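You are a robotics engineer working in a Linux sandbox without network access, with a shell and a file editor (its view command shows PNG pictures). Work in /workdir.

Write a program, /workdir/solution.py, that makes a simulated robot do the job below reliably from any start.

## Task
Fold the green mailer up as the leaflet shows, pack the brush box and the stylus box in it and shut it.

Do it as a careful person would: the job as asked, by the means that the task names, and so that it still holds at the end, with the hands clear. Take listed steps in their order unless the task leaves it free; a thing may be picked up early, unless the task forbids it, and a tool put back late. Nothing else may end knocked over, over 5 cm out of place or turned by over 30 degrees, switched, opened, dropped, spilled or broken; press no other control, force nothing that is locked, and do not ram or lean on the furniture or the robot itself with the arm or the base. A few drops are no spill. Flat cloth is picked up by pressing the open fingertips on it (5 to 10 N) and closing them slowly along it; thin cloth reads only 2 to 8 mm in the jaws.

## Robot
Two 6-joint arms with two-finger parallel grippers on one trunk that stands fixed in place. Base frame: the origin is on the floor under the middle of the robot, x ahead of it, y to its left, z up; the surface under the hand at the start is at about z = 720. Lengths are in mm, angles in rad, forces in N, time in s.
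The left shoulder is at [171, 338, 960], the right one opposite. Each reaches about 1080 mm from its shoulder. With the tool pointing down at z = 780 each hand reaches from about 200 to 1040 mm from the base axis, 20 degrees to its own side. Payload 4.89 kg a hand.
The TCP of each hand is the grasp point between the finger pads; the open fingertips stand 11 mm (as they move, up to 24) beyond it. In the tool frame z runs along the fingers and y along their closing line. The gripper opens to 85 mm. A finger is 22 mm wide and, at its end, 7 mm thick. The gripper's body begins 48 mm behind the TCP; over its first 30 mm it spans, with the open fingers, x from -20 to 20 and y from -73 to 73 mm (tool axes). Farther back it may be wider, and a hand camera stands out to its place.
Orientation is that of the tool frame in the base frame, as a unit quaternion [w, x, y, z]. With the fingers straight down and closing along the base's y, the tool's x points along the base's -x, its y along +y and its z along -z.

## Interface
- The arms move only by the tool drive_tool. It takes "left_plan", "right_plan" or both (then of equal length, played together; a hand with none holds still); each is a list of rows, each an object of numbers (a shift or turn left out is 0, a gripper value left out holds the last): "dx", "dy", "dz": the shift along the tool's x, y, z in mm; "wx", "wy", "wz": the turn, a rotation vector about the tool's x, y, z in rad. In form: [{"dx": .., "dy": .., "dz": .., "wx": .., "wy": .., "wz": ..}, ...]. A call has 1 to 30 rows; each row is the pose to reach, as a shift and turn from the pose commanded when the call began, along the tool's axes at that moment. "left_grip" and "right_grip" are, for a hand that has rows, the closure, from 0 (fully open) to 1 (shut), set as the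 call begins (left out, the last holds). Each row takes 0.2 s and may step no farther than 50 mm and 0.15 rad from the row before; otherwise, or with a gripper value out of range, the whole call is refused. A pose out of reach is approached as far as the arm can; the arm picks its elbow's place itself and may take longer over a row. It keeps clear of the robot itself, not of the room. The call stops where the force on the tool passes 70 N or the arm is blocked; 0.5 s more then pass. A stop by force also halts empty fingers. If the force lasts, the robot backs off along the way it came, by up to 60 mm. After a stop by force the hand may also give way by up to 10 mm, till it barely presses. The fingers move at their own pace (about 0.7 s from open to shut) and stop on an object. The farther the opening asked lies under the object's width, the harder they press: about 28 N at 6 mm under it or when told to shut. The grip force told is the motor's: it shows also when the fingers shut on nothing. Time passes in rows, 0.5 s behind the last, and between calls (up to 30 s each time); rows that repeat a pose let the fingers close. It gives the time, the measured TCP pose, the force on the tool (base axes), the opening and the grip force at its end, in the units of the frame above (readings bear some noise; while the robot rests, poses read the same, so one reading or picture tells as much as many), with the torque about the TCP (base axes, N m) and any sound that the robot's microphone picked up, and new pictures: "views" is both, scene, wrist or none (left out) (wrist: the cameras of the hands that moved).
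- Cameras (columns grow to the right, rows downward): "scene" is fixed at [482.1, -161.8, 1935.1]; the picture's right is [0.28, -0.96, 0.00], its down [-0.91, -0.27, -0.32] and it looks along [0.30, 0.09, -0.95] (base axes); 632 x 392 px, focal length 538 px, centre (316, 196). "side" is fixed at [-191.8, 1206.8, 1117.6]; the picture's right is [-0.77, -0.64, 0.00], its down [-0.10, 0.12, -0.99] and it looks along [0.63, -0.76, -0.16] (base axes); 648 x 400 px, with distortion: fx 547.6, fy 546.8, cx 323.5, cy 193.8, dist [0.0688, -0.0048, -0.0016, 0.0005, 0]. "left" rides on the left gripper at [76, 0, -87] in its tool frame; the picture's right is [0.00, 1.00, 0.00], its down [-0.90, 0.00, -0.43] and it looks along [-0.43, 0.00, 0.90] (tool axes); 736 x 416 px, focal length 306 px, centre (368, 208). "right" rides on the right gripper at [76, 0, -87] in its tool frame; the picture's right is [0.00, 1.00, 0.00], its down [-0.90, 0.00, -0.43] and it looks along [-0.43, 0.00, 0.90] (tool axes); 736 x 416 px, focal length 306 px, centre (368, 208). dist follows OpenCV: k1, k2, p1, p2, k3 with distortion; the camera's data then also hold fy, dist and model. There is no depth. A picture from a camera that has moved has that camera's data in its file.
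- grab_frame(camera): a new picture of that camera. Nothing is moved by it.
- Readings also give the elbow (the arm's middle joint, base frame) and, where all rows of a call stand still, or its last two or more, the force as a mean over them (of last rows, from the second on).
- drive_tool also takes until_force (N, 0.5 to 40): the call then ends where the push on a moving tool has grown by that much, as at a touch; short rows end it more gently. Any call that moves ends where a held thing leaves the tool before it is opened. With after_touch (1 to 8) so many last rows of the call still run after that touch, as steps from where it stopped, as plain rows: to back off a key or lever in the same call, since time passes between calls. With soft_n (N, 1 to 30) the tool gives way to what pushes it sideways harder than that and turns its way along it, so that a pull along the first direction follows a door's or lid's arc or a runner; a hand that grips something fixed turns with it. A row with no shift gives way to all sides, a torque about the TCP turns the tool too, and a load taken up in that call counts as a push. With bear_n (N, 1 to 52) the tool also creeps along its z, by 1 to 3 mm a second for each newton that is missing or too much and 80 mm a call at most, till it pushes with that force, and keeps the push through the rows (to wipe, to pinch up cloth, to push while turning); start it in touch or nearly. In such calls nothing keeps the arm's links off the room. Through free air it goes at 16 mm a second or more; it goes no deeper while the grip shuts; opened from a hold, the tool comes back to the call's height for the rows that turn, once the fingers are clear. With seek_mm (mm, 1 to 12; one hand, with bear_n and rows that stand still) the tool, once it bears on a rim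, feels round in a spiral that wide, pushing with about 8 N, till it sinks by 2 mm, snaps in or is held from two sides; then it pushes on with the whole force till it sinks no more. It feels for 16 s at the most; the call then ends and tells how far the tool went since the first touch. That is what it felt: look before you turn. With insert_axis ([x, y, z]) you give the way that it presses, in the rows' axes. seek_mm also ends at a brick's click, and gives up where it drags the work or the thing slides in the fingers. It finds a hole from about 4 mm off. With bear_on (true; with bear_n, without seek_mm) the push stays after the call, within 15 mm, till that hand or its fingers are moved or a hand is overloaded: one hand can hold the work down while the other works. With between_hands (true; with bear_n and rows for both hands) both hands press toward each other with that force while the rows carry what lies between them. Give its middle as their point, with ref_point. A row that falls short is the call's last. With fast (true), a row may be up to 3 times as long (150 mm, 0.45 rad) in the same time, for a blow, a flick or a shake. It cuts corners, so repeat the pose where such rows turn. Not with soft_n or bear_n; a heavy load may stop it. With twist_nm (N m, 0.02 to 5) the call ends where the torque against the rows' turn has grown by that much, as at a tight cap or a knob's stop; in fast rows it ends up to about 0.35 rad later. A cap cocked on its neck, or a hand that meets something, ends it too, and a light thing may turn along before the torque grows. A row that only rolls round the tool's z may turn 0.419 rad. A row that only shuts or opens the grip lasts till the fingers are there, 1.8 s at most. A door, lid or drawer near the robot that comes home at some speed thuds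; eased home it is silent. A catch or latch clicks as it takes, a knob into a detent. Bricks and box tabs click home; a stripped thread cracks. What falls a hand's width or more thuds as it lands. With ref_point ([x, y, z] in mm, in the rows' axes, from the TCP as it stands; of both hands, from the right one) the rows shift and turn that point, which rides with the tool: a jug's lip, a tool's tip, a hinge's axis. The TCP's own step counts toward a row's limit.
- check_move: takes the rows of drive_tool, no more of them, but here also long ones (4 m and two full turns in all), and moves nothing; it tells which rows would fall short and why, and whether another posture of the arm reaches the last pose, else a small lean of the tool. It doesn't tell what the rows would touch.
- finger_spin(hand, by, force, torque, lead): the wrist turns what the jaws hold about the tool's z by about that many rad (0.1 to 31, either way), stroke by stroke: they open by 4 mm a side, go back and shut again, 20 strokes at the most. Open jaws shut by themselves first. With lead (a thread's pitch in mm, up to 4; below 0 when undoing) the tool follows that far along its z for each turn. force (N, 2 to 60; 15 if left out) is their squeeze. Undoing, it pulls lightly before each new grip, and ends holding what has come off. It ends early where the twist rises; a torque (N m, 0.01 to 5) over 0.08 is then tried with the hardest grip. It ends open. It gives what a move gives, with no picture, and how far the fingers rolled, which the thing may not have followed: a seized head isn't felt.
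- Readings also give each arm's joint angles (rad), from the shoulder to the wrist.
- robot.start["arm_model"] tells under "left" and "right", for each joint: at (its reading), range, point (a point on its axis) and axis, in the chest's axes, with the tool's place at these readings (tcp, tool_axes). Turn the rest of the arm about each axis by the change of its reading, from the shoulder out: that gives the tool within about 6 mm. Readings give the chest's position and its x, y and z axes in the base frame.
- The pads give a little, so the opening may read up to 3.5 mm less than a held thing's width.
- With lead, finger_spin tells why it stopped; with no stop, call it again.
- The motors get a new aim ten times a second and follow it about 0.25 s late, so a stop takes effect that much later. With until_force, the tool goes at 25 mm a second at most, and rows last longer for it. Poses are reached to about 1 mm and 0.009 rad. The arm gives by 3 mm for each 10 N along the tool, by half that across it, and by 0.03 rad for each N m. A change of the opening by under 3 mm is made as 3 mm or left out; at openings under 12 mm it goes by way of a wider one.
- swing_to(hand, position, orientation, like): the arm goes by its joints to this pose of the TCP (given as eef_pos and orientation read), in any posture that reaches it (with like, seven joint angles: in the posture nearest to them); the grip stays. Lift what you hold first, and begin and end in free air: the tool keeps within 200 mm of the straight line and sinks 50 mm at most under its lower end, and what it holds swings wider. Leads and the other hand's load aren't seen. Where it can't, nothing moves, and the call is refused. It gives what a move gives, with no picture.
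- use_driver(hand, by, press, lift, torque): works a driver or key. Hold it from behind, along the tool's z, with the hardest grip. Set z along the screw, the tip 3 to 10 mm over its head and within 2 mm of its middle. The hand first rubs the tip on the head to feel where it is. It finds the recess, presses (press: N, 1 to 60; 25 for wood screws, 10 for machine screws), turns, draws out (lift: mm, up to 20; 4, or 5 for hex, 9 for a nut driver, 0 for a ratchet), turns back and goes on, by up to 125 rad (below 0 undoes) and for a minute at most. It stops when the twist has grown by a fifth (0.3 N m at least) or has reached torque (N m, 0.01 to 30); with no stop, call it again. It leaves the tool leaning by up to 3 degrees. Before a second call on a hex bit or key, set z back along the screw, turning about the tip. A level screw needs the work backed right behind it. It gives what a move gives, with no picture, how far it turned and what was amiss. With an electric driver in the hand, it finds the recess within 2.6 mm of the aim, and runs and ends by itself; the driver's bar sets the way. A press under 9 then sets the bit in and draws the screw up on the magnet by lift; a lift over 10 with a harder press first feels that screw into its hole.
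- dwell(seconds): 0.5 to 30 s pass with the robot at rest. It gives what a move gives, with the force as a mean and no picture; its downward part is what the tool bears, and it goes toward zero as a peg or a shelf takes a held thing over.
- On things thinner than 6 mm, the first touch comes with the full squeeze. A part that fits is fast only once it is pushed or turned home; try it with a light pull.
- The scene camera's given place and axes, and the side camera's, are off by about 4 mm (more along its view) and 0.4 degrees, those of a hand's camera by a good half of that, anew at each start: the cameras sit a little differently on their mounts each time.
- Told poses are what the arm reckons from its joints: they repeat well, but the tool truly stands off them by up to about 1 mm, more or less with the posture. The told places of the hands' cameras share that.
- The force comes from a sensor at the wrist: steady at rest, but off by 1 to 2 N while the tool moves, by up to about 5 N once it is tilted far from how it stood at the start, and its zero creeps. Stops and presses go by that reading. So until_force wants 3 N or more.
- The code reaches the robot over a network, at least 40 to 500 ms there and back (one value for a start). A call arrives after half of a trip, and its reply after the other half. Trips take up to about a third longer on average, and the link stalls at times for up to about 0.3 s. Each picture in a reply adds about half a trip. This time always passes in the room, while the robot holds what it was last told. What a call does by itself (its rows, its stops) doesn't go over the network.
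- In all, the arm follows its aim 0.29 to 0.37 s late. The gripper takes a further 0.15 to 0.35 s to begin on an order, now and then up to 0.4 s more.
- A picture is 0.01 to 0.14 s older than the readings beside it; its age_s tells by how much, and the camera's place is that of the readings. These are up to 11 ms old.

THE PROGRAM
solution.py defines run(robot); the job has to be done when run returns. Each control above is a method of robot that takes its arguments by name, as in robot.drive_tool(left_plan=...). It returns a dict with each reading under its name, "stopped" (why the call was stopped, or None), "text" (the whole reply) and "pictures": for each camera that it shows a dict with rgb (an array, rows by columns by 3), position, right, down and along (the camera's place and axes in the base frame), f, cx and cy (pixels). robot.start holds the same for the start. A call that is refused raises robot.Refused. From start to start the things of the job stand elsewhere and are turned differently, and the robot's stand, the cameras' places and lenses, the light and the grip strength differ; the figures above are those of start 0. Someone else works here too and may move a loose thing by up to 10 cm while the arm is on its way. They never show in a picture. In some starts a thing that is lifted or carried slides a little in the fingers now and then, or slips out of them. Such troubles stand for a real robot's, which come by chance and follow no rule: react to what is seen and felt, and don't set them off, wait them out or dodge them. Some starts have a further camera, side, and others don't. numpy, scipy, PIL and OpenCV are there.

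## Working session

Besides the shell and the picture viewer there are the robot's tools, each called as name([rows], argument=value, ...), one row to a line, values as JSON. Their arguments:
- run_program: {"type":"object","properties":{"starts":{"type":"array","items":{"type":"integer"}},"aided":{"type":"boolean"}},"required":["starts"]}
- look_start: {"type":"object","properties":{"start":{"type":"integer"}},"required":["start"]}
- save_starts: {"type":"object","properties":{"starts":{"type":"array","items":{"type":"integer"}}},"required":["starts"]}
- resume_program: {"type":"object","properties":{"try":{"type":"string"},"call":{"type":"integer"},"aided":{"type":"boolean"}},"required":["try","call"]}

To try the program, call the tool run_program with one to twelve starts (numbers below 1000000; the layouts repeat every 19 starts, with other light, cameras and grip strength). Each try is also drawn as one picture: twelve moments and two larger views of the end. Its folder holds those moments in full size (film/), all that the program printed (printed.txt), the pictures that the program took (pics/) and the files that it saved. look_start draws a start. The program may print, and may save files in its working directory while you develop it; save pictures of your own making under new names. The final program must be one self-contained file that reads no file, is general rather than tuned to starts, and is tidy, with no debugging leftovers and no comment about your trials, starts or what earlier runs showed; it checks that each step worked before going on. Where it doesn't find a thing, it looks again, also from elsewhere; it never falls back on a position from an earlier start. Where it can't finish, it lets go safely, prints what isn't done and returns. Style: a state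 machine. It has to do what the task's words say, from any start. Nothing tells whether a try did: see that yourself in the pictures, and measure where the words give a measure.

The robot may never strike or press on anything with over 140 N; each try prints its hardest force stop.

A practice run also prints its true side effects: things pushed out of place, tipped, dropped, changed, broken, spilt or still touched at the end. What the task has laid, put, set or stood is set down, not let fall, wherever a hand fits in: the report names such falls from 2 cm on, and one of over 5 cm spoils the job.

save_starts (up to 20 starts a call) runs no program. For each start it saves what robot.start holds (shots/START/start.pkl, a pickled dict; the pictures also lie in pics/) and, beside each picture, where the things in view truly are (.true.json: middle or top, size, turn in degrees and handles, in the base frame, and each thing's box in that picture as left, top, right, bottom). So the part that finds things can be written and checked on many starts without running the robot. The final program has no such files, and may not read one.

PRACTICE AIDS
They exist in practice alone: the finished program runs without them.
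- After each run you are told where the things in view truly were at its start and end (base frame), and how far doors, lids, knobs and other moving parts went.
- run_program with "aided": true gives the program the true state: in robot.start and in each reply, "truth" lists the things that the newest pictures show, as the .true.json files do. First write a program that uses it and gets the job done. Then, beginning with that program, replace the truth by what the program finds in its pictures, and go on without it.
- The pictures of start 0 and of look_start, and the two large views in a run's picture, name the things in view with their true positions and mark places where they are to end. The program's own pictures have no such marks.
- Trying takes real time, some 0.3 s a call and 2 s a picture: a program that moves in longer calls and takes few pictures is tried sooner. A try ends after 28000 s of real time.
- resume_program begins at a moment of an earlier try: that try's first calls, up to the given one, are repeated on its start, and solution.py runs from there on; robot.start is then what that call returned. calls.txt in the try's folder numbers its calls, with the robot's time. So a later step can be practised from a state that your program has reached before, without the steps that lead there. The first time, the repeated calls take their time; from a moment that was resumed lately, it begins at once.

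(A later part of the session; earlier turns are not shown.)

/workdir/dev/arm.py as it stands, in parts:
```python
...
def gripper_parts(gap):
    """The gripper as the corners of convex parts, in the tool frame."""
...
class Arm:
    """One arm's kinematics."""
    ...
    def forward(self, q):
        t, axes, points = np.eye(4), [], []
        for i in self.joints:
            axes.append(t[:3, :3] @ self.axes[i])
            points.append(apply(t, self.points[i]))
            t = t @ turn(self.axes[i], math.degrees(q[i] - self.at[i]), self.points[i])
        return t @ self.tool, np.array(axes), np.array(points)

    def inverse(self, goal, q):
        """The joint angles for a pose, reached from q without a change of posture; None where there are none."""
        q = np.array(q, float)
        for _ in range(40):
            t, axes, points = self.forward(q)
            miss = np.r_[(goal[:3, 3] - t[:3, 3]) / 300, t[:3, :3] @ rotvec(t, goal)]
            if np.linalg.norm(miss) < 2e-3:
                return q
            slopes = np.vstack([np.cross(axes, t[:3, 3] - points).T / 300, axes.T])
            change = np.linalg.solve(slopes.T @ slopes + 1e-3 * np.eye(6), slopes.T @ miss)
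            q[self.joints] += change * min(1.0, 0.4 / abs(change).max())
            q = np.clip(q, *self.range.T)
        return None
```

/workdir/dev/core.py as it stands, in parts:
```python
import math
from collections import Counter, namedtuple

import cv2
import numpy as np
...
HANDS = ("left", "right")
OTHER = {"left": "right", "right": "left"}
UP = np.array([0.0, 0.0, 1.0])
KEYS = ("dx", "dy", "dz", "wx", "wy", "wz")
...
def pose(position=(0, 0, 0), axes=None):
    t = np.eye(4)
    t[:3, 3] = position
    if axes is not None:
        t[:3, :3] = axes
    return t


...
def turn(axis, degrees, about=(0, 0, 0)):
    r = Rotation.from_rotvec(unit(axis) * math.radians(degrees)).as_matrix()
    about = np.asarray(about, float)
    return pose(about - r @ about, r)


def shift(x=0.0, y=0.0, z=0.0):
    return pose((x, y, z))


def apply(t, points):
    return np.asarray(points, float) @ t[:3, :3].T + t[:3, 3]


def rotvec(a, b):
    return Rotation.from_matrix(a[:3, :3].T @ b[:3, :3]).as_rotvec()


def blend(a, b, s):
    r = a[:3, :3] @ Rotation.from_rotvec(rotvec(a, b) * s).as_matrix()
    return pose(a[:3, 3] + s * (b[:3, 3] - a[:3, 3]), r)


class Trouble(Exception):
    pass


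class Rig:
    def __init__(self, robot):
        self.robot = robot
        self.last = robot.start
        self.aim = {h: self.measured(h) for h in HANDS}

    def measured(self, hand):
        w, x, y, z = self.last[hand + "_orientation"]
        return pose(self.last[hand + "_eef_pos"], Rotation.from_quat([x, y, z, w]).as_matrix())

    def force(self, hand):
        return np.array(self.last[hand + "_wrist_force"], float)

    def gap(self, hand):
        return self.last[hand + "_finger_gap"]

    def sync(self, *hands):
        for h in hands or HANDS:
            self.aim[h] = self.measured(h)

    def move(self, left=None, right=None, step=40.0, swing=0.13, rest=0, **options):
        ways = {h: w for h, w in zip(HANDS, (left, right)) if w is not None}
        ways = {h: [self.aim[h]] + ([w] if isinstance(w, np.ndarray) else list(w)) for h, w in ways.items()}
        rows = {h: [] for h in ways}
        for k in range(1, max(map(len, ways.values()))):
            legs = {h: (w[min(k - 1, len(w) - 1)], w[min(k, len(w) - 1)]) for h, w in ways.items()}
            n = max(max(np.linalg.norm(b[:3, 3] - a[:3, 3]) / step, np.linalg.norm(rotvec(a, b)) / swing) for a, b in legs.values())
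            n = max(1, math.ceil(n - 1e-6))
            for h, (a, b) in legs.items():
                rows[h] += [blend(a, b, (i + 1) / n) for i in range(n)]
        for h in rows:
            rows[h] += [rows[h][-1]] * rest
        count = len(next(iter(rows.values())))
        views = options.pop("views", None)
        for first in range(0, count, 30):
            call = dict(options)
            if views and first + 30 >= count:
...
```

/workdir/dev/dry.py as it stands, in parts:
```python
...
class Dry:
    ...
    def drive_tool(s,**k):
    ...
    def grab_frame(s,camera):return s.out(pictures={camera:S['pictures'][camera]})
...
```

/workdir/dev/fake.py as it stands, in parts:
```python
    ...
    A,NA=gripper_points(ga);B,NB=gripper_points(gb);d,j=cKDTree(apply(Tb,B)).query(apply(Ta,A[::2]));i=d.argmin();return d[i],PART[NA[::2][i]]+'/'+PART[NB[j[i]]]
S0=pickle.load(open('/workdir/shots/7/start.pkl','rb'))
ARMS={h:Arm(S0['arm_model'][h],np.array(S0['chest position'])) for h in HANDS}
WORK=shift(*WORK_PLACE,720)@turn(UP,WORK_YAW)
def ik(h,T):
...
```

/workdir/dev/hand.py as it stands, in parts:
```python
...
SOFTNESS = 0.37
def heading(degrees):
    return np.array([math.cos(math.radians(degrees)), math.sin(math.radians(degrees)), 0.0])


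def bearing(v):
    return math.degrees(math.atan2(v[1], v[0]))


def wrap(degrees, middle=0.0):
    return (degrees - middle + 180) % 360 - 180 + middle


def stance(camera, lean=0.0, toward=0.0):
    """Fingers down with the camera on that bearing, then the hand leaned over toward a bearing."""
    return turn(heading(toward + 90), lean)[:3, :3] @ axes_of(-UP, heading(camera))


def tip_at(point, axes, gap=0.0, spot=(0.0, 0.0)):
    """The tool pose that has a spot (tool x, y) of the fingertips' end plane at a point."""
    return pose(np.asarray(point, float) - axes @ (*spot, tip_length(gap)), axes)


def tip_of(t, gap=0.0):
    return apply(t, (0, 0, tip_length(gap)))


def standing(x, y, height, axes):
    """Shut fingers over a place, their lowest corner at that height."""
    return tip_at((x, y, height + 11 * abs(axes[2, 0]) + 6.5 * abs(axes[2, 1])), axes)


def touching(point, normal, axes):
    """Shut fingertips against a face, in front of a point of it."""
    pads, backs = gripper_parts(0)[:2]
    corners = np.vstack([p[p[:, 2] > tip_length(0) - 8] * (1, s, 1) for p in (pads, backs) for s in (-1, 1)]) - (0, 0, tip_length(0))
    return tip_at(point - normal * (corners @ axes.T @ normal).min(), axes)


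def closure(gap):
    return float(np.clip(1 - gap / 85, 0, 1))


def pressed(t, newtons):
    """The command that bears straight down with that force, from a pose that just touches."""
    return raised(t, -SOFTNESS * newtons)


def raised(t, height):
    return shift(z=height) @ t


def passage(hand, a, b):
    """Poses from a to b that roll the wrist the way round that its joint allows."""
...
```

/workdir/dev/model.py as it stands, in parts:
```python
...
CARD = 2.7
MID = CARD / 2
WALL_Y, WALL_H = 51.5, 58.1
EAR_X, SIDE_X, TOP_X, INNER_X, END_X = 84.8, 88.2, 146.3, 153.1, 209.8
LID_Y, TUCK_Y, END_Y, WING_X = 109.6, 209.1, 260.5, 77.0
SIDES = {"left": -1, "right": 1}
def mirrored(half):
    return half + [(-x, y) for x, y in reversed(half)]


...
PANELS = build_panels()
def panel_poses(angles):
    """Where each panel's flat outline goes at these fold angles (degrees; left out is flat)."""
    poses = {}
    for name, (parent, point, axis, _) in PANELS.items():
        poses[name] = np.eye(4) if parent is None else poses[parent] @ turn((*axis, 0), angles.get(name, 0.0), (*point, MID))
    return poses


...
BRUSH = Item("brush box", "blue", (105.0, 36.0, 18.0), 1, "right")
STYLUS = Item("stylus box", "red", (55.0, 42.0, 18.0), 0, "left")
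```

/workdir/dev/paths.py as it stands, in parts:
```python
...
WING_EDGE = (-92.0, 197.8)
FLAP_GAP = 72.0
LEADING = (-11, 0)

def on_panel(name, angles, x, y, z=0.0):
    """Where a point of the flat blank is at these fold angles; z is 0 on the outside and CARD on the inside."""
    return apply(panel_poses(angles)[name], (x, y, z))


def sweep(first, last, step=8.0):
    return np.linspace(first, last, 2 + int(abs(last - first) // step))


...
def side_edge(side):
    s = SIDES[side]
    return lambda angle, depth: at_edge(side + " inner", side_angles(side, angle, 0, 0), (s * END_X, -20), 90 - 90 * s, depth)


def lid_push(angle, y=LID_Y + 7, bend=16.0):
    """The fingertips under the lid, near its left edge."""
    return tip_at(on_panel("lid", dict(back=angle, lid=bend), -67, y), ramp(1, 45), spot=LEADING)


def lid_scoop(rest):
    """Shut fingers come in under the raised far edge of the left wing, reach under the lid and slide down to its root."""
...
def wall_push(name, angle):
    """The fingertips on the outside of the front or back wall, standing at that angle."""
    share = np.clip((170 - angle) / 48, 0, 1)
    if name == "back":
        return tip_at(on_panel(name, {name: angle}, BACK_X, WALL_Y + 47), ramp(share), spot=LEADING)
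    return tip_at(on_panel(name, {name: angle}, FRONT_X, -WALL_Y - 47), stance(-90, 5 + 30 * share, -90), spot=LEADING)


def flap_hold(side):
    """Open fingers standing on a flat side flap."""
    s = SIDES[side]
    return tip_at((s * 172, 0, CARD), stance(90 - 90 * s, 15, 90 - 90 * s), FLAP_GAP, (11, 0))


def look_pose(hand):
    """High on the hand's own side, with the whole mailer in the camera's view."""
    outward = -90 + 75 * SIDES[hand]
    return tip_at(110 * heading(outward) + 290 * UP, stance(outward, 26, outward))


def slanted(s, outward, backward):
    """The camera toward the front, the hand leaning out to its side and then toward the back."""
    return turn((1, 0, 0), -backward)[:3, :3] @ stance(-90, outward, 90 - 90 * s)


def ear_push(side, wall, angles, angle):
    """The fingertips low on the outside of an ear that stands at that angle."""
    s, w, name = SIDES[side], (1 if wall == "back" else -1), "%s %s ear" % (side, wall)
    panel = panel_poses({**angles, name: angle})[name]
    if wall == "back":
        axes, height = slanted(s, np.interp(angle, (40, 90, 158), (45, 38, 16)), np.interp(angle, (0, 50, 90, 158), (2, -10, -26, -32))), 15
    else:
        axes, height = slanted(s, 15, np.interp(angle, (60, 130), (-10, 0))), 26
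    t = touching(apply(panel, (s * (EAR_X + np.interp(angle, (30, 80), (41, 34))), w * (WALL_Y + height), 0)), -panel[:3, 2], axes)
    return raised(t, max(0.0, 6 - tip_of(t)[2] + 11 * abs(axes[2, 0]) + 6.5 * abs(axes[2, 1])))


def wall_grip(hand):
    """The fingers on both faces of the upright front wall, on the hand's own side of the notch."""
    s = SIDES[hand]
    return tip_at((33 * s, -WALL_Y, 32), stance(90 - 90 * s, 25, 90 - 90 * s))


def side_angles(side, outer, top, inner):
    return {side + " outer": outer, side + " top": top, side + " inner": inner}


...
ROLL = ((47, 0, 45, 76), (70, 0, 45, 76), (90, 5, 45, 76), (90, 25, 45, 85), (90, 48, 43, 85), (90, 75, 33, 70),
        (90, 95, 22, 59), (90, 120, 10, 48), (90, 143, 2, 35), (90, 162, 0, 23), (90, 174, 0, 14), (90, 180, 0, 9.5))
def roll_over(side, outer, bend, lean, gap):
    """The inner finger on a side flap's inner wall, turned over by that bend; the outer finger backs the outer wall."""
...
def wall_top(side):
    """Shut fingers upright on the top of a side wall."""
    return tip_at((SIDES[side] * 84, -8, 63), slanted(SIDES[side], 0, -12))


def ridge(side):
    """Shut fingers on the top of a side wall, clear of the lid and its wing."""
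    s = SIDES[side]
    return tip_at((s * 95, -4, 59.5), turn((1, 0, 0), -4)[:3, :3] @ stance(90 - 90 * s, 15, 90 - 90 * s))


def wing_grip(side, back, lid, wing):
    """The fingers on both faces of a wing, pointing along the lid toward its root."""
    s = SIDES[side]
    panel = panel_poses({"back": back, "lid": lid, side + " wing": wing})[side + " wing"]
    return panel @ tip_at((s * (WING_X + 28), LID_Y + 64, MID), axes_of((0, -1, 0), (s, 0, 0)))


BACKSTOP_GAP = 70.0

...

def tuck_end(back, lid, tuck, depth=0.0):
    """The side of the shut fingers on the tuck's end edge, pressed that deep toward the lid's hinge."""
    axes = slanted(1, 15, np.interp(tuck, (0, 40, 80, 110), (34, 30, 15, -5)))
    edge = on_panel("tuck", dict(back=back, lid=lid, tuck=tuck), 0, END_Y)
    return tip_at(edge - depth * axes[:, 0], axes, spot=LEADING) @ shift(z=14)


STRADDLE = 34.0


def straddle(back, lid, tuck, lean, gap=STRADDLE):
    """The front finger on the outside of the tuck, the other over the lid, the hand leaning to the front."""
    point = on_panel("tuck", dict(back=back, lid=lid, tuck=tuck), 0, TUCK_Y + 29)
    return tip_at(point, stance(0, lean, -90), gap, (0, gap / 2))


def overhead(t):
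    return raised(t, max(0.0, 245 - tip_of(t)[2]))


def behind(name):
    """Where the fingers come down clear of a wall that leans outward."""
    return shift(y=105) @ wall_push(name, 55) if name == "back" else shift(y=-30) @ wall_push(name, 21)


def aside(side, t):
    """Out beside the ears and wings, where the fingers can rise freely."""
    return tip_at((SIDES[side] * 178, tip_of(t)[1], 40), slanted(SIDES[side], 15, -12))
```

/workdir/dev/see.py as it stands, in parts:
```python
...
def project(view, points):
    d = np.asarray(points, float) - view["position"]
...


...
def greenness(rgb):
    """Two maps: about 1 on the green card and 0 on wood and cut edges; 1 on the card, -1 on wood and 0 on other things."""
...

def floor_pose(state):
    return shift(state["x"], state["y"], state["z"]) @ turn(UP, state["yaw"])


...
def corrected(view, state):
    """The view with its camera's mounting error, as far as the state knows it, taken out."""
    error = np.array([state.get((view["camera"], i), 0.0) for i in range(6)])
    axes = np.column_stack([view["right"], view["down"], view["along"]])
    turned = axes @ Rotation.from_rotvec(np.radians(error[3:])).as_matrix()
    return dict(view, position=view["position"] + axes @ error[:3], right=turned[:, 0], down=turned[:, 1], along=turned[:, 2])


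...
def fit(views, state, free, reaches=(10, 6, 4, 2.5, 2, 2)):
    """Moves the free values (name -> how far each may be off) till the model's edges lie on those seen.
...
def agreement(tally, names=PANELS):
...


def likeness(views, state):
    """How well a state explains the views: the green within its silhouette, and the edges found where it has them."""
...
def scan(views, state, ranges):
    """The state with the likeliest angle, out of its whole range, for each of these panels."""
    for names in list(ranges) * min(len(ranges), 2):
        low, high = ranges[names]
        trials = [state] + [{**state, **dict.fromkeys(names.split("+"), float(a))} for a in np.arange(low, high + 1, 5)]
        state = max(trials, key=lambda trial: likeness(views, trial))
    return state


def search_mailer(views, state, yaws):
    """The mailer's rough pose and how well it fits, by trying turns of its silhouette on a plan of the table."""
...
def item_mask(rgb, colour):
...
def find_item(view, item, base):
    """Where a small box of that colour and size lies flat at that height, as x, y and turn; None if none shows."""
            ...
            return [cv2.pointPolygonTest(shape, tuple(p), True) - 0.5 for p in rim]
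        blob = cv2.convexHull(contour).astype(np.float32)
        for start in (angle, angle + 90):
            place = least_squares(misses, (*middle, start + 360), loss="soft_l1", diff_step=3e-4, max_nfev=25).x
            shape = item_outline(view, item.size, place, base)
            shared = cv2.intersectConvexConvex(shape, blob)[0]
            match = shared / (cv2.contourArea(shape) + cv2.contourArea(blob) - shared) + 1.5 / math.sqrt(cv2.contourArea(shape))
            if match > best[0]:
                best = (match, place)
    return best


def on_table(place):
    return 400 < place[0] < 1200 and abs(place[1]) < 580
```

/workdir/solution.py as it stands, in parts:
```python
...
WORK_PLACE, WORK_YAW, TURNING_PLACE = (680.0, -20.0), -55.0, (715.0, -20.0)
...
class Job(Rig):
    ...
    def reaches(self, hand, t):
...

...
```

```bash
cd /workdir/dev; python3 - <<'E'
p=open('core.py').read()
a=p.index('class Trouble')
p='''"""Folds a card mailer from its flat blank, packs two small boxes in it and shuts it."""
'''+p[:a]+'''class Trouble(Exception):
    """A step did not go as planned."""


class Rig:
    """The two arms, driven by whole poses."""

    def __init__(self, robot):
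        self.robot = robot
        self.last = robot.start
        self.aim = {h: self.measured(h) for h in HANDS}
        self.clicks = 0

    def measured(self, hand):
        w, x, y, z = self.last[hand + "_orientation"]
        return pose(self.last[hand + "_eef_pos"], Rotation.from_quat([x, y, z, w]).as_matrix())

    def force(self, hand):
        return np.array(self.last[hand + "_wrist_force"], float)

    def gap(self, hand):
        return self.last[hand + "_finger_gap"]

    def sync(self, *hands):
        for hand in hands:
            self.aim[hand] = self.measured(hand)

    def note(self, reply):
        self.last = reply
        self.clicks += any(line.startswith("heard") and "click" in line for line in reply["text"].splitlines())

    def dwell(self, seconds):
        self.note(self.robot.dwell(seconds=seconds))

    def move(self, left=None, right=None, step=40.0, swing=0.13, rest=0, views=None, **options):
        """Goes straight by each hand's poses, step mm and swing rad a row at most, and stays for rest rows.

        Tells why the robot stopped early, if it did."""
        ways = {h: [self.aim[h], *np.reshape(w, (-1, 4, 4))] for h, w in zip(HANDS, (left, right)) if w is not None}
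        rows = {h: [] for h in ways}
        for k in range(1, max(map(len, ways.values()))):
            legs = {h: (w[min(k, len(w)) - 1], w[min(k, len(w) - 1)]) for h, w in ways.items()}
            parts = max(max(np.linalg.norm((b - a)[:3, 3]) / step, np.linalg.norm(rotvec(a, b)) / swing) for a, b in legs.values())
            parts = max(1, math.ceil(parts - 1e-6))
            for hand, (a, b) in legs.items():
                rows[hand] += [blend(a, b, (i + 1) / parts) for i in range(parts)]
        rows = {h: r + r[-1:] * rest for h, r in rows.items()}
        count = max(map(len, rows.values()))
        for first in range(0, count, 30):
            call = dict(options, views=views) if views and first + 30 >= count else dict(options)
            for hand in rows:
                a = self.aim[hand]
                call[hand + "_plan"] = [dict(zip(KEYS, map(float, [*((b - a)[:3, 3] @ a[:3, :3]), *rotvec(a, b)])))
                                        for b in rows[hand][first:first + 30]]
            self.note(self.robot.drive_tool(**call))
            if stopped := self.last["stopped"]:
                self.sync(*rows)
                if "blocked" in stopped or max(np.linalg.norm(self.force(h)) for h in HANDS) > 65:
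                    raise Trouble(stopped)
                return stopped
            self.aim.update({h: r[first:first + 30][-1] for h, r in rows.items()})
            for hand in rows:
                if np.linalg.norm((self.measured(hand) - self.aim[hand])[:3, 3]) > 25:
                    raise Trouble("the %s arm fell short of its pose" % hand)
        return None
'''
open('core.py','w').write(p)

p=open('arm.py').read()
a=p.index('    def inverse')
p=p[:a]+'''    def reaches(self, goal):
        """Whether the tool can stand at a pose, rolled as it may be, with the elbow still bent."""
        q = self.at.copy()
        for _ in range(40):
            t, axes, points = self.forward(q)
            miss = np.r_[(goal - t)[:3, 3] / 300, (goal - t)[:3, 2]]
            if np.linalg.norm(miss) < 2e-3:
                return q[3] > 0.3
            slopes = np.vstack([np.cross(axes, t[:3, 3] - points).T / 300, np.cross(axes, t[:3, 2]).T])
            change = np.linalg.solve(slopes.T @ slopes + 1e-3 * np.eye(6), slopes.T @ miss)
            q[self.joints] += change * min(1.0, 0.4 / abs(change).max())
            q = np.clip(q, *self.range.T)
        return False
'''
open('arm.py','w').write(p)
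q=open('old/arm.py').read();inv=q[q.index('    def inverse'):]
f=open('fake.py').read()
if 'class _Inv' not in f:
    f=f.replace("S0=pickle.load","class _Inv:\n"+inv+"Arm.inverse=_Inv.inverse\nS0=pickle.load")
    f=f.replace("WORK=shift(*WORK_PLACE,720)","WORK=shift(680,-20,720)")
    open('fake.py','w').write(f)

p=open('hand.py').read()
p=p.replace('''def standing(x, y, height, axes):
    """Shut fingers over a place, their lowest corner at that height."""
    return tip_at((x, y, height + 11 * abs(axes[2, 0]) + 6.5 * abs(axes[2, 1])), axes)
''','''def sag(axes, gap=0.0):
    """How far the fingertips' lowest corner lies under their middle."""
    return 11 * abs(axes[2, 0]) + (gap / 2 + 6.5) * abs(axes[2, 1])


def standing(x, y, height, axes, gap=0.0):
    """Fingers over a place, their lowest corner at that height."""
    return tip_at((x, y, height + sag(axes, gap)), axes, gap)
''')
open('hand.py','w').write(p)

p=open('paths.py').read()
p=p.replace("6 - tip_of(t)[2] + 11 * abs(axes[2, 0]) + 6.5 * abs(axes[2, 1])","6 - tip_of(t)[2] + sag(axes)")
a=p.index('def flap_hold');b=p.index('def slanted')
p=p[:a]+'''def look_pose(hand):
    """High on the hand's own side, with the whole mailer in the camera's view."""
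    outward = -90 + 64 * SIDES[hand]
    return tip_at(150 * heading(outward) + 290 * UP, stance(outward, 13, outward))


def rest_pose(hand):
    """Out of the other arm's way."""
    return shift(x=130 * SIDES[hand]) @ look_pose(hand)


def peek_pose(hand):
    """The camera over the open mailer."""
    return tip_at((-25 * SIDES[hand], -12, 200), stance(90 - 90 * SIDES[hand]))


'''+p[b:]
a=p.index('def wall_grip');b=p.index('def side_angles')
p=p[:a]+p[b:]
a=p.index('def ridge');b=p.index('def wing_grip')
p=p[:a]+'''def lid_prop(back, lid):
    """The fingertips on the inside of the lid, to lean it back."""
    panel = panel_poses(dict(back=back, lid=lid))["lid"]
    axes = slanted(1, 18, np.interp(back + lid, (35, 105), (0, -42)))
    return touching(apply(panel, (45, LID_Y + 78, CARD)), panel[:3, 2], axes)


'''+p[b:]
a=p.index('BACKSTOP_GAP');b=p.index('def overhead')
p=p[:a]+'''def tuck_end(back, lid, tuck, depth=0.0):
    """The side of the shut fingers on the tuck's end edge, pressed that deep toward the lid's hinge."""
    axes = slanted(1, 15, np.interp(back + lid + tuck, (132, 172, 212, 242), (34, 30, 15, -5)))
    edge = on_panel("tuck", dict(back=back, lid=lid, tuck=tuck), 0, END_Y)
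    return tip_at(edge - depth * axes[:, 0], axes, spot=LEADING) @ shift(z=14)


STRADDLE = 28.0


def straddle(back, lid, tuck):
    """The front finger on the outside of the tuck, the other over the lid, the hand leaning to the front."""
    point = on_panel("tuck", dict(back=back, lid=lid, tuck=tuck), 0, TUCK_Y + 27)
    return tip_at(point, stance(0, back + lid - 118 + 0.15 * (122 - tuck), -90), STRADDLE, (0, STRADDLE / 2))


def lid_press(back, lid, lean):
    """The rear one of the straddling fingers on the lid."""
    point = on_panel("lid", dict(back=back, lid=lid), 0, TUCK_Y - 27)
    return tip_at(point, stance(0, lean, -90), STRADDLE, (0, -STRADDLE / 2))


'''+p[b:]
p+='''

Hold = namedtuple("Hold", "hand pose way gap newtons pinch")


def build_holds():
    """Ways to keep the mailer in place: the touching pose, the poses that lead to it, the opening and the downward force."""
    def pressing(hand, t, newtons, gap=0.0):
        return Hold(hand, t, [raised(t, 25)], gap, newtons, False)

    floor = standing(5, 24, CARD, slanted(-1, 35, -3))
    behind_wall = tip_at((0, WALL_Y + MID - 3, 53), stance(90, 40, 90), 70, LEADING)
    holds = {
        "floor from the front": pressing("right", standing(-25, -24, CARD, stance(0, 48, -90)), 30),
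        "floor from the left": Hold("left", floor, [floor @ shift(z=-90), floor @ shift(z=-20)], 0, 42, False),
        "right flap": pressing("right", tip_at((172, 0, CARD), stance(0, 15, 0), 72, (11, 0)), 35, 72),
        "back wall": Hold("left", behind_wall, [shift(0, 28, 20) @ behind_wall, shift(y=11) @ behind_wall], 70, 0, False),
    }
    for hand, s in SIDES.items():
        wall = tip_at((33 * s, -WALL_Y, 32), stance(90 - 90 * s, 25, 90 - 90 * s))
        holds["front wall, " + hand] = Hold(hand, wall, [wall @ shift(z=-50)], 30, 8, True)
    return holds


HOLDS = build_holds()
'''
p=p.replace("FLAP_GAP = 72.0\n","")
open('paths.py','w').write(p)
E
cat > job.py <<'E'


# ---------------------------------------------------------------- moving about the mailer and looking at it

TABLE = 720.0
WORK_YAW = -55.0


class Bench(Rig):
    """What is known of the things on the table, and the moves that every step is made of."""

    def __init__(self, robot):
        super().__init__(robot)
        self.arms = {h: Arm(robot.start["arm_model"][h], np.array(robot.start["chest position"])) for h in HANDS}
        self.box = dict(x=0.0, y=0.0, z=TABLE, yaw=0.0)
        self.items = {}
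        self.level = {}
        self.settled = set()
        self.facts = set()
        self.held = None
        self.carried = None

    def floor(self, hand=None):
        """The mailer's frame, at the height at which this hand feels the table."""
        return floor_pose(dict(self.box, z=self.level.get(hand, self.box["z"])))

    def local(self, hand):
        return np.linalg.inv(self.floor(hand)) @ self.aim[hand]

    def angle(self, panel):
        return self.box.get(panel, 0.0)

    def within_reach(self, hand, build, toward=None):
        """build(lean, toward), with the least lean (toward the shoulder, unless told) that brings the pose within reach."""
        arm = self.arms[hand]
        toward = bearing(arm.points[0] - build(0, 0)[:3, 3]) if toward is None else toward
        for lean in range(0, 50, 4):
            if arm.reaches(t := build(lean, toward)):
                return t
        raise Trouble("a place is out of the %s hand's reach" % hand)

    def travel(self, left=None, right=None, **options):
        """Moves through free air by the given poses."""
        ways = {}
        for hand, goals in zip(HANDS, (left, right)):
            if goals is not None:
                goals = [self.aim[hand], *np.reshape(goals, (-1, 4, 4))]
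                ways[hand] = [passage(hand, a, b) for a, b in zip(goals, goals[1:])]
        for legs in zip(*ways.values()):
            count = max(map(len, legs))
            for leg in legs:
                leg += leg[-1:] * (count - len(leg))
        return self.move(**{h: sum(legs, []) for h, legs in ways.items()}, step=45, swing=0.14, **options)

    def framed(self, ways):
        return {k: self.floor(k) @ np.array(v) if k in HANDS else v for k, v in ways.items()}

    def go(self, **ways):
        """travel(), with poses in the mailer's frame."""
        return self.travel(**self.framed(ways))

    def work(self, **ways):
        """move(), with poses in the mailer's frame."""
        return self.move(**self.framed(ways))

    def enter(self, **ways):
        """Comes down from above on the first of each hand's poses, and goes on by the others."""
        return self.go(**{k: [overhead(v[0]), *v] if k in HANDS else v for k, v in ways.items()})

    def leave(self, **ways):
        """Goes by each hand's poses, then straight up and to where it sees the mailer."""
        self.go(**{h: [*v, overhead((v or [self.local(h)])[-1]), look_pose(h)] for h, v in ways.items()}, rest=2, views="wrist")
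        self.sync(*(h for h in ways if np.linalg.norm((self.measured(h) - self.aim[h])[:3, 3]) > 1.8))

    def stand_back(self, hand):
        if tip_of(self.local(hand))[0] * SIDES[hand] < 240:
            self.go(**{hand: [overhead(self.local(hand)), rest_pose(hand)]})

    def press(self, hand, t, newtons):
        """Sets the fingertips down at a touching pose and bears on it with that force."""
        self.work(**{hand: raised(t, 6)}, rest=2)
        idle = self.force(hand)[2]
        self.work(**{hand: [t, pressed(t, newtons)]}, step=5, rest=2)
        for _ in range(4):
            missing = newtons - (self.force(hand)[2] - idle)
            if abs(missing) < 0.25 * newtons:
                return
            self.move(**{hand: pressed(self.aim[hand], min(missing, 12.0))}, step=5, rest=2)
        raise Trouble("the %s hand finds nothing firm to bear on" % hand)

    def hold(self, name):
        """Has one hand keep the mailer in place in the way named, unless it does so already."""
        if self.held == name:
            return
        self.release()
        hand, t, way, gap, newtons, pinch = HOLDS[name]
        self.enter(**{hand: way + [t] * pinch, hand + "_grip": closure(gap)}, rest=1)
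        self.held = name
        if pinch:
            self.work(**{hand: t, hand + "_grip": 1}, rest=6)
            if not 0.6 < self.gap(hand) < 7:
                raise Trouble("the front wall is not between the fingers")
            self.work(**{hand: pressed(t, newtons)}, rest=1)
        elif newtons:
            self.press(hand, t, newtons)
        else:
            self.work(**{hand: t}, step=5)

    def release(self):
        """Takes the holding hand away, and looks where the mailer has come to rest."""
        if self.held:
            hand, t, way, gap, _, pinch = HOLDS[self.held]
            if pinch:
                self.work(**{hand: t, hand + "_grip": closure(gap)}, rest=4)
            self.held = None
            self.leave(**{hand: way[::-1]})
            self.look()

    def views(self, *cameras):
        """The newest pictures of these cameras, with the grippers blanked out."""
        found = []
        for camera in cameras:
            picture = (self.last.get("pictures") or {}).get(camera) or self.robot.grab_frame(camera=camera)["pictures"][camera]
            view = corrected(dict(picture, camera=camera), self.box)
            hidden = np.zeros(view["rgb"].shape[:2], np.uint8)
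            for hand in HANDS:
                for part in gripper_parts(self.gap(hand))[:11 if hand == camera else None]:
                    corners = apply(self.measured(hand), part)
                    if ((corners - view["position"]) @ view["along"]).min() > 5:
                        cv2.fillConvexPoly(hidden, cv2.convexHull(project(view, corners).astype(np.int32)), 1)
            hidden = cv2.dilate(hidden, np.ones((7, 7), np.uint8)) > 0
            green, evidence = greenness(view["rgb"])
            found.append(dict(picture, camera=camera, hidden=hidden, green=np.where(hidden, np.nan, green), evidence=evidence * ~hidden))
        return found

    def measure(self, views, state, doubts, slack=3.0):
        """The state that fits the views best, from a guess at it, and the share of its edges that are seen."""
        state = scan(views, state, doubts)
        free = dict(x=slack, y=slack, yaw=slack / 2, **{n: 4.0 for n in PANELS if n in state and n not in self.settled})
        state, tally = fit(views, state, free, (15, 10, 7, 5, 3, 2, 2)[slack < 10:])
        return state, agreement(tally)

    def look(self, doubts=(), rivals=(), slack=3.0):
        """Measures the mailer with the free hands' cameras.

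        doubts gives the whole range for panels that may stand anywhere; rivals are other guesses at the angles."""
        views = self.views(*(h for h in HANDS if not self.held or h != HOLDS[self.held].hand))
        guesses = [self.box] + [{**self.box, **rival} for rival in rivals]
        found = [self.measure(views, guess, dict(doubts), slack) for guess in guesses]
        if max(share for _, share in found) < 0.35:
            yaws = self.box["yaw"] + np.arange(-60, 61, 4)
            wider = views + self.views("scene")
            found += [self.measure(views, search_mailer(wider, guess, yaws)[1], dict(doubts), 10.0) for guess in guesses]
        state, share = max(found, key=lambda f: likeness(views, f[0]))
        if share < 0.22:
            raise Trouble("the mailer does not show where it should")
        self.box = state
E
cat > blank.py <<'E'


# ---------------------------------------------------------------- the flat blank

CAGE_CORNER, CAGE_RANGE = (144.0, 59.3), 70.0


class Placing(Bench):
    """Finds the things, and slides the blank to where both hands can work on it."""

    def survey(self, attempt):
        """Lifts both hands to a place from which they see the table; each attempt has its own."""
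        x, y = ((560, 300), (700, 220), (480, 420))[attempt % 3]
        goals = {h: tip_at((x, -y * s, TABLE + 300), stance(180 - 25 * s)) for h, s in SIDES.items()}
        self.travel(**{h: [raised(self.aim[h], max(0.0, TABLE + 260 - tip_of(self.aim[h])[2])), goals[h]] for h in HANDS}, rest=2, views="both")

    def find_mailer(self, attempt):
        if attempt:
            self.survey(attempt - 1)
        views = self.views("scene", *(HANDS if attempt else ()))
        match, rough = search_mailer(views, self.box, np.arange(-180, 180, 4))
        if match > 0.6 and on_table((rough["x"], rough["y"])):
            self.box = self.measure(views, rough, {}, 10.0)[0]
            self.turning_place = np.array([max(715.0, self.box["x"] - 50), -20.0])
            self.work_place = np.array([np.clip(self.box["x"] - 170, 680.0, 705.0), -20.0])
            self.facts.add("found")

    def find_items(self, attempt, items=(BRUSH, STYLUS)):
        if attempt:
            self.survey(attempt - 1)
        for camera in ("scene", *HANDS):
            missing = [item for item in items if item not in self.items]
            for view in self.views(*[camera] * bool(missing)):
                self.items.update({i: place for i in missing if (place := self.spot(view, i)) is not None})

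    def spot(self, view, item, base=0.0):
        return find_item(corrected(view, self.box), item, self.box["z"] + base)

    def in_place(self):
        off = np.linalg.norm(self.work_place - (self.box["x"], self.box["y"]))
        return len(self.level) == 2 and off < 12 and abs(wrap(WORK_YAW - self.box["yaw"])) < 4

    def route(self, swing):
        """The blank's frames while it is turned by that much, and then drawn to the working place if the turn is complete."""
        yaw, place = self.box["yaw"], np.array([self.box["x"], self.box["y"]])
        middle = self.turning_place if abs(swing) > 15 else place
        frames = [shift(*(place + s * (middle - place))) @ turn(UP, yaw) for s in np.linspace(0, 1, 5)]
        frames += [shift(*middle) @ turn(UP, yaw + s * swing) for s in np.linspace(0, 1, 2 + int(abs(swing) // 6))[1:]]
        if abs(wrap(WORK_YAW - yaw - swing)) < 0.1:
            frames += [shift(*(middle + s * (self.work_place - middle))) @ turn(UP, WORK_YAW) for s in np.linspace(0, 1, 5)[1:]]
        return frames

    def in_the_way(self, item, place):
        """Whether an item there would be swept along by the blank, or lie where the fingers have to work."""
        spine = [(*(place[:2] + s * (item.size[0] - item.size[1]) / 2 * heading(place[2])[:2]), 0) for s in (-1, 0, 1)]
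        gaps = [gap_to_blank(apply(np.linalg.inv(f), spine)) - item.size[1] / 2 for f in self.route(wrap(WORK_YAW - self.box["yaw"]))]
        return min(gaps) < 0 or gaps[-1] < 40

    def cage_pose(self, hand, frame, corner, play, height):
        """Shut fingers in a corner between a side flap and an ear."""
        x, y, _ = apply(frame, (*(np.add(CAGE_CORNER, play) * corner), 0))
        camera, z = bearing(corner[0] * frame[:3, 0]), self.level.get(hand, TABLE) + height
        return self.within_reach(hand, lambda lean, toward: standing(x, y, z, stance(camera, lean, toward)))

    def cage_plan(self):
        """The opposite corners to push the blank by, and how far they let it turn."""
        rest, options = wrap(WORK_YAW - self.box["yaw"]), []
        for corner in ((1, 1), (1, -1), (-1, 1), (-1, -1)):
            off = wrap(self.box["yaw"] + bearing(np.multiply(CAGE_CORNER, corner)) - 90)
            if abs(off) <= CAGE_RANGE:
                swing = float(np.clip(rest, -CAGE_RANGE - off, CAGE_RANGE - off))
                options.append((abs(swing) - 0.01 * (swing == rest) * max(abs(off), abs(off + swing)), corner, swing))
        _, corner, swing = max(options)
        return {"left": corner, "right": (-corner[0], -corner[1])}, swing

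    def feel_table(self, hand):
        if not self.move(**{hand: raised(self.aim[hand], -16)}, step=1.5, until_force=3):
            raise Trouble("the table was not felt")
        t = self.measured(hand)
        return tip_of(t)[2] - sag(t)

    def place_blank(self, attempt):
        """Cages the blank between the fingers of both hands, by two opposite corners, and slides it."""
        corners, _ = self.cage_plan()
        for height in (110, 45):
            before = self.floor()
            self.travel(**{h: [raised(self.aim[h], max(0.0, TABLE + height - tip_of(self.aim[h])[2])),
                               self.cage_pose(h, before, corners[h], 8, height)] for h in HANDS},
                        left_grip=1, right_grip=1, rest=1, views="wrist")
            self.look(slack=10.0)
            if np.linalg.norm((self.floor() - before)[:3, 3]) > 30 or self.cage_plan()[0] != corners:
                return
        frame, swing = self.floor(), self.cage_plan()[1]
        self.move(**{h: self.cage_pose(h, frame, corners[h], 8, 8) for h in HANDS})
        if len(self.level) < 2:
            levels = {h: self.feel_table(h) for h in HANDS}
            if abs(levels["left"] - levels["right"]) > 2.2:
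                raise Trouble("a finger came down on the card")
            self.level = levels
        frames = self.route(swing)
        self.move(**{h: [self.cage_pose(h, frame, corners[h], *p) for p in ((8, 0), (8, -1.8), (1.5, -1.8))] for h in HANDS}, step=5)
        self.move(**{h: [self.cage_pose(h, f, corners[h], 1.5, -1.8) for f in frames] for h in HANDS}, step=14, rest=1)
        self.box.update(x=frames[-1][0, 3], y=frames[-1][1, 3], yaw=bearing(frames[-1][:3, 0]))
        self.move(**{h: [self.cage_pose(h, frames[-1], corners[h], *p) for p in ((4, 3), (8, 110))] for h in HANDS}, rest=1, views="wrist")
        self.look(slack=10.0)

    def calibrate(self, attempt):
        """Sees the blank from several sides, which tells how each hand's camera sits on its mount."""
        views = []
        for stands in (((-60, 150, 100), (60, -110, -80)), ((-140, 20, 180), (140, 20, 0)), ((-100, -70, 250), (110, 130, 40))):
            self.go(**{h: tip_at((x, y, 120), stance(camera)) for h, (x, y, camera) in zip(HANDS, stands)}, rest=2, views="wrist")
            views += self.views(*HANDS)
        free = dict(x=15.0, y=15.0, yaw=7.0)
        free.update({(h, i): 1.5 if i < 3 else 0.2 for h in HANDS for i in range(6)})
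        state, tally = fit(views, dict(self.box, z=float(np.mean(list(self.level.values())))), free, (10, 6, 4, 3, 2, 2, 1.5))
        self.leave(left=[], right=[])
        if agreement(tally) > 0.4:
            self.box = state
            self.facts.add("calibrated")
        self.look()
E
cat > fold.py <<'E'


# ---------------------------------------------------------------- folding

class Folding(Placing):
    """A crease keeps only a part of a fold, so each panel is bent far beyond its angle and held there for a while."""

    keep = 0.575

    def overbend(self, attempt):
        return min(90 / self.keep + 6 * attempt, 166.0)

    def bear_on_table(self, hand, t):
        """The height over a pose at which the fingers just bear on the table, and the force read in free air."""
        idle, height = self.force(hand), 0.0
        for _ in range(3):
            height -= 2.8
            self.work(**{hand: raised(t, height)}, step=4, rest=3)
            borne = (self.force(hand) - idle)[2]
            if borne > 3:
                return height + SOFTNESS * (borne - 2.0), idle
        return -1.5, idle

    def lift_edge(self, hand, edge, first, last, seconds, newtons):
        """Butts the fingertips against a panel's cut edge and carries it up by friction, so that it stays raised."""
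        first = first if first > 5 else 0.0
        beside = edge(first, -8)
        self.enter(**{hand: [raised(beside, 20), raised(beside, 5)], hand + "_grip": 1}, rest=3)
        height, idle = (-4.0, self.force(hand)) if first else self.bear_on_table(hand, beside)
        self.work(**{hand: raised(beside, height)}, rest=1)
        depth, holding = SOFTNESS * newtons, self.local(OTHER[hand])
        for _ in range(5):
            brace = shift(*(0.45 * depth * beside[:3, 0] * (1, 1, 0))) @ holding
            self.work(**{hand: raised(edge(first, depth), height), OTHER[hand]: brace}, step=4, rest=3)
            push = (self.force(hand) - idle) @ self.aim[hand][:3, 0]
            if push > 0.85 * newtons:
                break
            depth += min(0.45 * (newtons - push), 3.0)
        else:
            raise Trouble("the edge of the card was not felt")
        way = [raised(edge(a, depth), height) for a in sweep(first, last, 5)[1:]]
        self.work(**{hand: way[0]}, step=2.5)
        self.work(**{hand: way[1:]}, step=5, rest=1)
        self.dwell(seconds)
        self.work(**{hand: edge(last, -8), OTHER[hand]: holding}, step=10)
        self.leave(**{hand: []})

    def bend(self, hand, push, first, last, back_to, seconds=8.0):
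        """Pushes a panel over, holds it so that its crease sets, and lets it come back gently."""
        self.work(**{hand: [push(a) for a in sweep(first, last, 12)]}, step=15, rest=1)
        self.dwell(seconds)
        self.work(**{hand: [push(a) for a in sweep(last, back_to, 15)[1:]]}, step=20)

    def lift_lid(self, attempt):
        self.hold("floor from the front")
        angle = 36 + 4 * attempt
        self.lift_edge("left", lid_edge, self.angle("lid"), angle, 5, 12)
        self.box.update(back=0.0, lid=0.4 * angle)
        self.look({"lid": (0, 40)})

    def lift_back(self, attempt):
        """Reaches under the raised lid and pushes it up by its root, which raises the back wall."""
        self.hold("floor from the front")
        way = lid_scoop(self.angle("lid"))
        self.enter(left=way[:1], left_grip=1)
        self.work(left=way[1:], step=10)
        self.bend("left", lid_push, 62, 105, 50)
        self.box.update(back=105 * self.keep, lid=14.0, tuck=0.0)
        self.leave(left=[shift(-90, 60) @ lid_push(50)])
        self.look({"back": (0, 100), "lid": (0, 90)}, [dict(back=0.0)])

    def lift_front(self, attempt):
        self.hold("floor from the left")
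        angle = 62 + 6 * attempt
        self.lift_edge("right", front_edge, self.angle("front"), angle, 3, 21)
        self.box["front"] = 0.45 * angle
        self.look({"front": (0, 60)})

    def fold_wall(self, wall, angle, seconds=8.0):
        hand, first = ("left", 55) if wall == "back" else ("right", 21)
        self.enter(**{hand: [behind(wall)], hand + "_grip": 1})
        self.bend(hand, lambda a: wall_push(wall, a), first, angle, 70, seconds)
        self.leave(**{hand: [behind(wall)]})

    def fold_front(self, attempt):
        self.hold("floor from the left")
        self.fold_wall("front", self.overbend(attempt))
        self.box.update({"front": 90.0, "left front ear": -20.0, "right front ear": -20.0})
        self.look({"front": (20, 110), "left front ear+right front ear": (-30, 0)})

    def fold_back(self, attempt):
        self.hold("right flap")
        self.fold_wall("back", self.overbend(attempt))
        self.box.update({"back": 88.0, "lid": 5.0, "left back ear": -6.0, "right back ear": -6.0})
        self.look({"back": (50, 110), "lid": (-20, 40)})

    def hold_front(self, hand):
        self.hold("front wall, " + hand)
        self.box["front"] = 90.0

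    def fold_ear(self, side, wall, attempt):
        self.hold_front(OTHER[side])
        name = "%s %s ear" % (side, wall)
        first = min(self.angle(name), 60) - 20

        def push(angle):
            return ear_push(side, wall, self.box, angle)
        self.enter(**{side: [aside(side, push(first)), push(first)], side + "_grip": 1})
        self.bend(side, push, first, self.overbend(attempt), 65)
        self.box[name] = 90.0
        self.leave(**{side: [aside(side, push(65))]})
        self.look({"back": (60, 100), name: (-20, 120)})

    def straighten_back(self, attempt):
        """Pushing the ears in leans the back wall out again, and then their tips stand too high for the side walls."""
        self.hold_front("right")
        self.fold_wall("back", 96 + 3 * attempt, 1 + 4 * attempt)
        self.box["back"] = 85.0
        self.look({"back": (60, 100)})

    def lift_side(self, side, attempt):
        self.hold_front(OTHER[side])
        self.lift_edge(side, side_edge(side), self.angle(side + " outer"), 86, 5 + 4 * attempt, 8.5)
        self.box.update(side_angles(side, 43.0, 0.0, 0.0))
        self.look({side + " outer": (0, 70)})

    def roll_side(self, side, attempt):
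        """Stands the outer wall up and rolls the inner wall over the ears, between the two fingers."""
        self.hold_front(OTHER[side])
        clicks, way = self.clicks, [roll_over(side, *stage) for stage in ROLL]
        self.enter(**{side: [shift(SIDES[side] * 35) @ way[0], way[0]], side + "_grip": closure(ROLL[0][3])})
        for stage, t, after in zip(ROLL, way, way[1:] + way[-1:]):
            self.work(**{side: [t, t, t, after], side + "_grip": closure(stage[3] if stage[3] > 10 else 3)}, step=12, rest=1)
        self.work(**{side: way[-1], side + "_grip": closure(32)}, rest=4)
        self.box.update(side_angles(side, 90.0, 90.0, 90.0))
        self.leave(**{side: [raised(way[-1], 60)]})
        self.see_side(side, clicks)

    def see_side(self, side, clicks):
        if self.clicks > clicks:
            self.settle_side(side)
        self.look(rivals=[] if side in self.facts else [side_angles(side, *a) for a in ((45, 40, 40), (50, 10, 70), (60, 50, 50))])

    def rolled(self, side):
        return self.angle(side + " outer") > 78 and self.angle(side + " top") + self.angle(side + " inner") > 160

    def settle_side(self, side):
        folds = {**side_angles(side, 90.0, 90.0, 90.0), side + " front ear": 90.0, side + " back ear": 90.0}
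        self.box.update(folds)
        self.settled.update(folds)
        self.facts.add(side)

    def seat_side(self, side, attempt):
        """Presses on the wall's top till the tab clicks into the floor."""
        self.hold_front(OTHER[side])
        clicks, top = self.clicks, shift(SIDES[side] * (0, -2.5, 2.5, 0)[attempt % 4]) @ wall_top(side)
        self.enter(**{side: [raised(top, 20)], side + "_grip": 1})
        self.press(side, top, min(20 + 10 * attempt, 45))
        self.leave(**{side: [raised(top, 20)]})
        self.see_side(side, clicks)

    def open_lid(self, attempt):
        """Leans the lid back, to make room for the hands."""
        self.hold_front("left")
        back, lid = self.angle("back"), self.angle("lid")
        self.enter(right=[lid_prop(back, lid + 15) @ shift(z=-40), lid_prop(back, lid + 15)], right_grip=1)
        self.bend("right", lambda a: lid_prop(back, -a), -lid - 15, 62 + 8 * attempt, 10, 6)
        self.box["lid"] = -28.0
        self.leave(right=[lid_prop(back, -10) @ shift(z=-40)])
        self.look({"lid": (-60, 20)})

    def fold_wings(self, attempt):
        """Folds both wings in, and lowers the lid by them till the side walls keep them."""
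        self.release()
        back, lid = self.angle("back"), self.angle("lid")
        upright, lowered, eased = 92 - back, 148 + 3 * attempt - back, 133 + 3 * attempt - back
        wings = {h: self.angle(h + " wing") for h in HANDS}

        def both(*stages, away=0.0, newtons=0.0):
            return {h: [pressed(wing_grip(h, back, a, wings[h] + share * (92 - wings[h])) @ shift(z=-away), newtons)
                        for a, share in stages] for h in HANDS}

        def grips(gap):
            return {h + "_grip": closure(gap) for h in HANDS}
        self.enter(**{h: both((lid, 0), away=45)[h] + both((lid, 0))[h] for h in HANDS}, **grips(34), rest=1)
        self.work(**both((lid, 0)), **grips(0), rest=6)
        if not all(0.6 < self.gap(h) < 7 for h in HANDS):
            raise Trouble("a wing is not between the fingers")
        self.work(**both(*((a, 0) for a in sweep(lid, upright, 4)), newtons=7), step=10, rest=1)
        self.work(**both(*((upright, s) for s in np.linspace(0, 1, 17)), newtons=7), rest=1)
        self.work(**both(*((a, 1) for a in sweep(upright, lowered, 4)), newtons=3), rest=1)
        self.dwell(8)
        self.work(**both(*((a, 1) for a in sweep(lowered, eased, 4))))
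        ends = {h: wing_grip(h, back, eased, 87) for h in HANDS}
        self.work(**ends, rest=2)
        self.work(**ends, **grips(44), rest=5)
        self.box.update({"lid": eased - 1, "left wing": 87.0, "right wing": 87.0})
        self.leave(**{h: [t @ shift(z=-110)] for h, t in ends.items()})
        self.see_lid()

    def see_lid(self):
        self.look({"lid": (0, 95), "tuck": (0, 120), "left wing": (0, 90), "right wing": (0, 90)})

    def wings_in(self):
        return self.angle("lid") > 30 and all(self.angle(h + " wing") > 75 for h in HANDS)

    def fold_tuck(self, attempt):
        """Butts the tuck's end edge toward the lid's hinge and sweeps it round its crease."""
        self.hold("back wall")
        back, lid, tuck = map(self.angle, ("back", "lid", "tuck"))
        self.enter(right=[raised(tuck_end(back, lid, tuck, -18), 20), tuck_end(back, lid, tuck, -12)], right_grip=1, rest=2)
        idle, depth = self.force("right"), 0.0
        for depth in (0.0, 2.5, 5.0, 7.5) if tuck < 15 else ():
            self.work(right=tuck_end(back, lid, tuck, depth), step=5, rest=2)
            if (self.force("right") - idle) @ self.aim["right"][:3, 0] > 10:
                break
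        lids = lambda a: np.interp(a, (tuck, tuck + 25), (lid, 136 - back))
        self.work(right=[tuck_end(back, lids(a), a, np.interp(a, (0, 30, 80), (depth + 1, depth + 2, 1))) for a in sweep(tuck, 112, 6)], step=6, rest=1)
        self.dwell(5)
        self.work(right=[tuck_end(back, 136 - back, a) for a in sweep(112, 60, 12)] + [tuck_end(back, 136 - back, 60, -15)], step=10)
        self.box.update(lid=130 - back, tuck=66.0)
        self.leave(right=[raised(tuck_end(back, 136 - back, 60, -25), 50)])
        self.see_lid()

    def shut_lid(self, attempt):
        """Leads the tuck in behind the front wall and presses the lid down level."""
        self.hold("back wall")
        back, lid, tuck = map(self.angle, ("back", "lid", "tuck"))
        entered = 159 - back
        if lid < 72 or tuck < 88:
            way = [straddle(back, lid, a) for a in sweep(tuck - 15, 122)]
            self.enter(right=[raised(way[0], 15)], right_grip=closure(STRADDLE))
            self.work(right=way + [straddle(back, a, 122) for a in sweep(lid, entered, 4)], step=8)
            self.work(right=[lid_press(back, entered + 1, lean) for lean in sweep(40, -18)], step=8)
        else:
            entered = lid - 8
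            self.enter(right=[lid_press(back, entered, back + entered - 180)], right_grip=closure(STRADDLE))
        way = [lid_press(back, a, back + a - 180) for a in sweep(entered + 2, 182.5 + attempt - back, 3)]
        self.work(right=way, step=4, until_force=25, rest=1)
        self.dwell(5)
        self.box.update(lid=180 - back, tuck=90.0)
        self.leave(right=[])
        self.release()
        self.look({"lid": (30, 95)}, [dict(lid=60.0, tuck=70.0)])

    def is_shut(self):
        return self.angle("back") + self.angle("lid") > 176 and self.angle("tuck") > 80
E
cat > pack.py <<'E'


# ---------------------------------------------------------------- packing

PARKING = {BRUSH: ((670, -400), (650, -480), (770, -450)), STYLUS: ((635, 330), (635, 410), (720, 360))}
GRIP_DEPTH = 13.0


def item_pose(item, y, lean, height):
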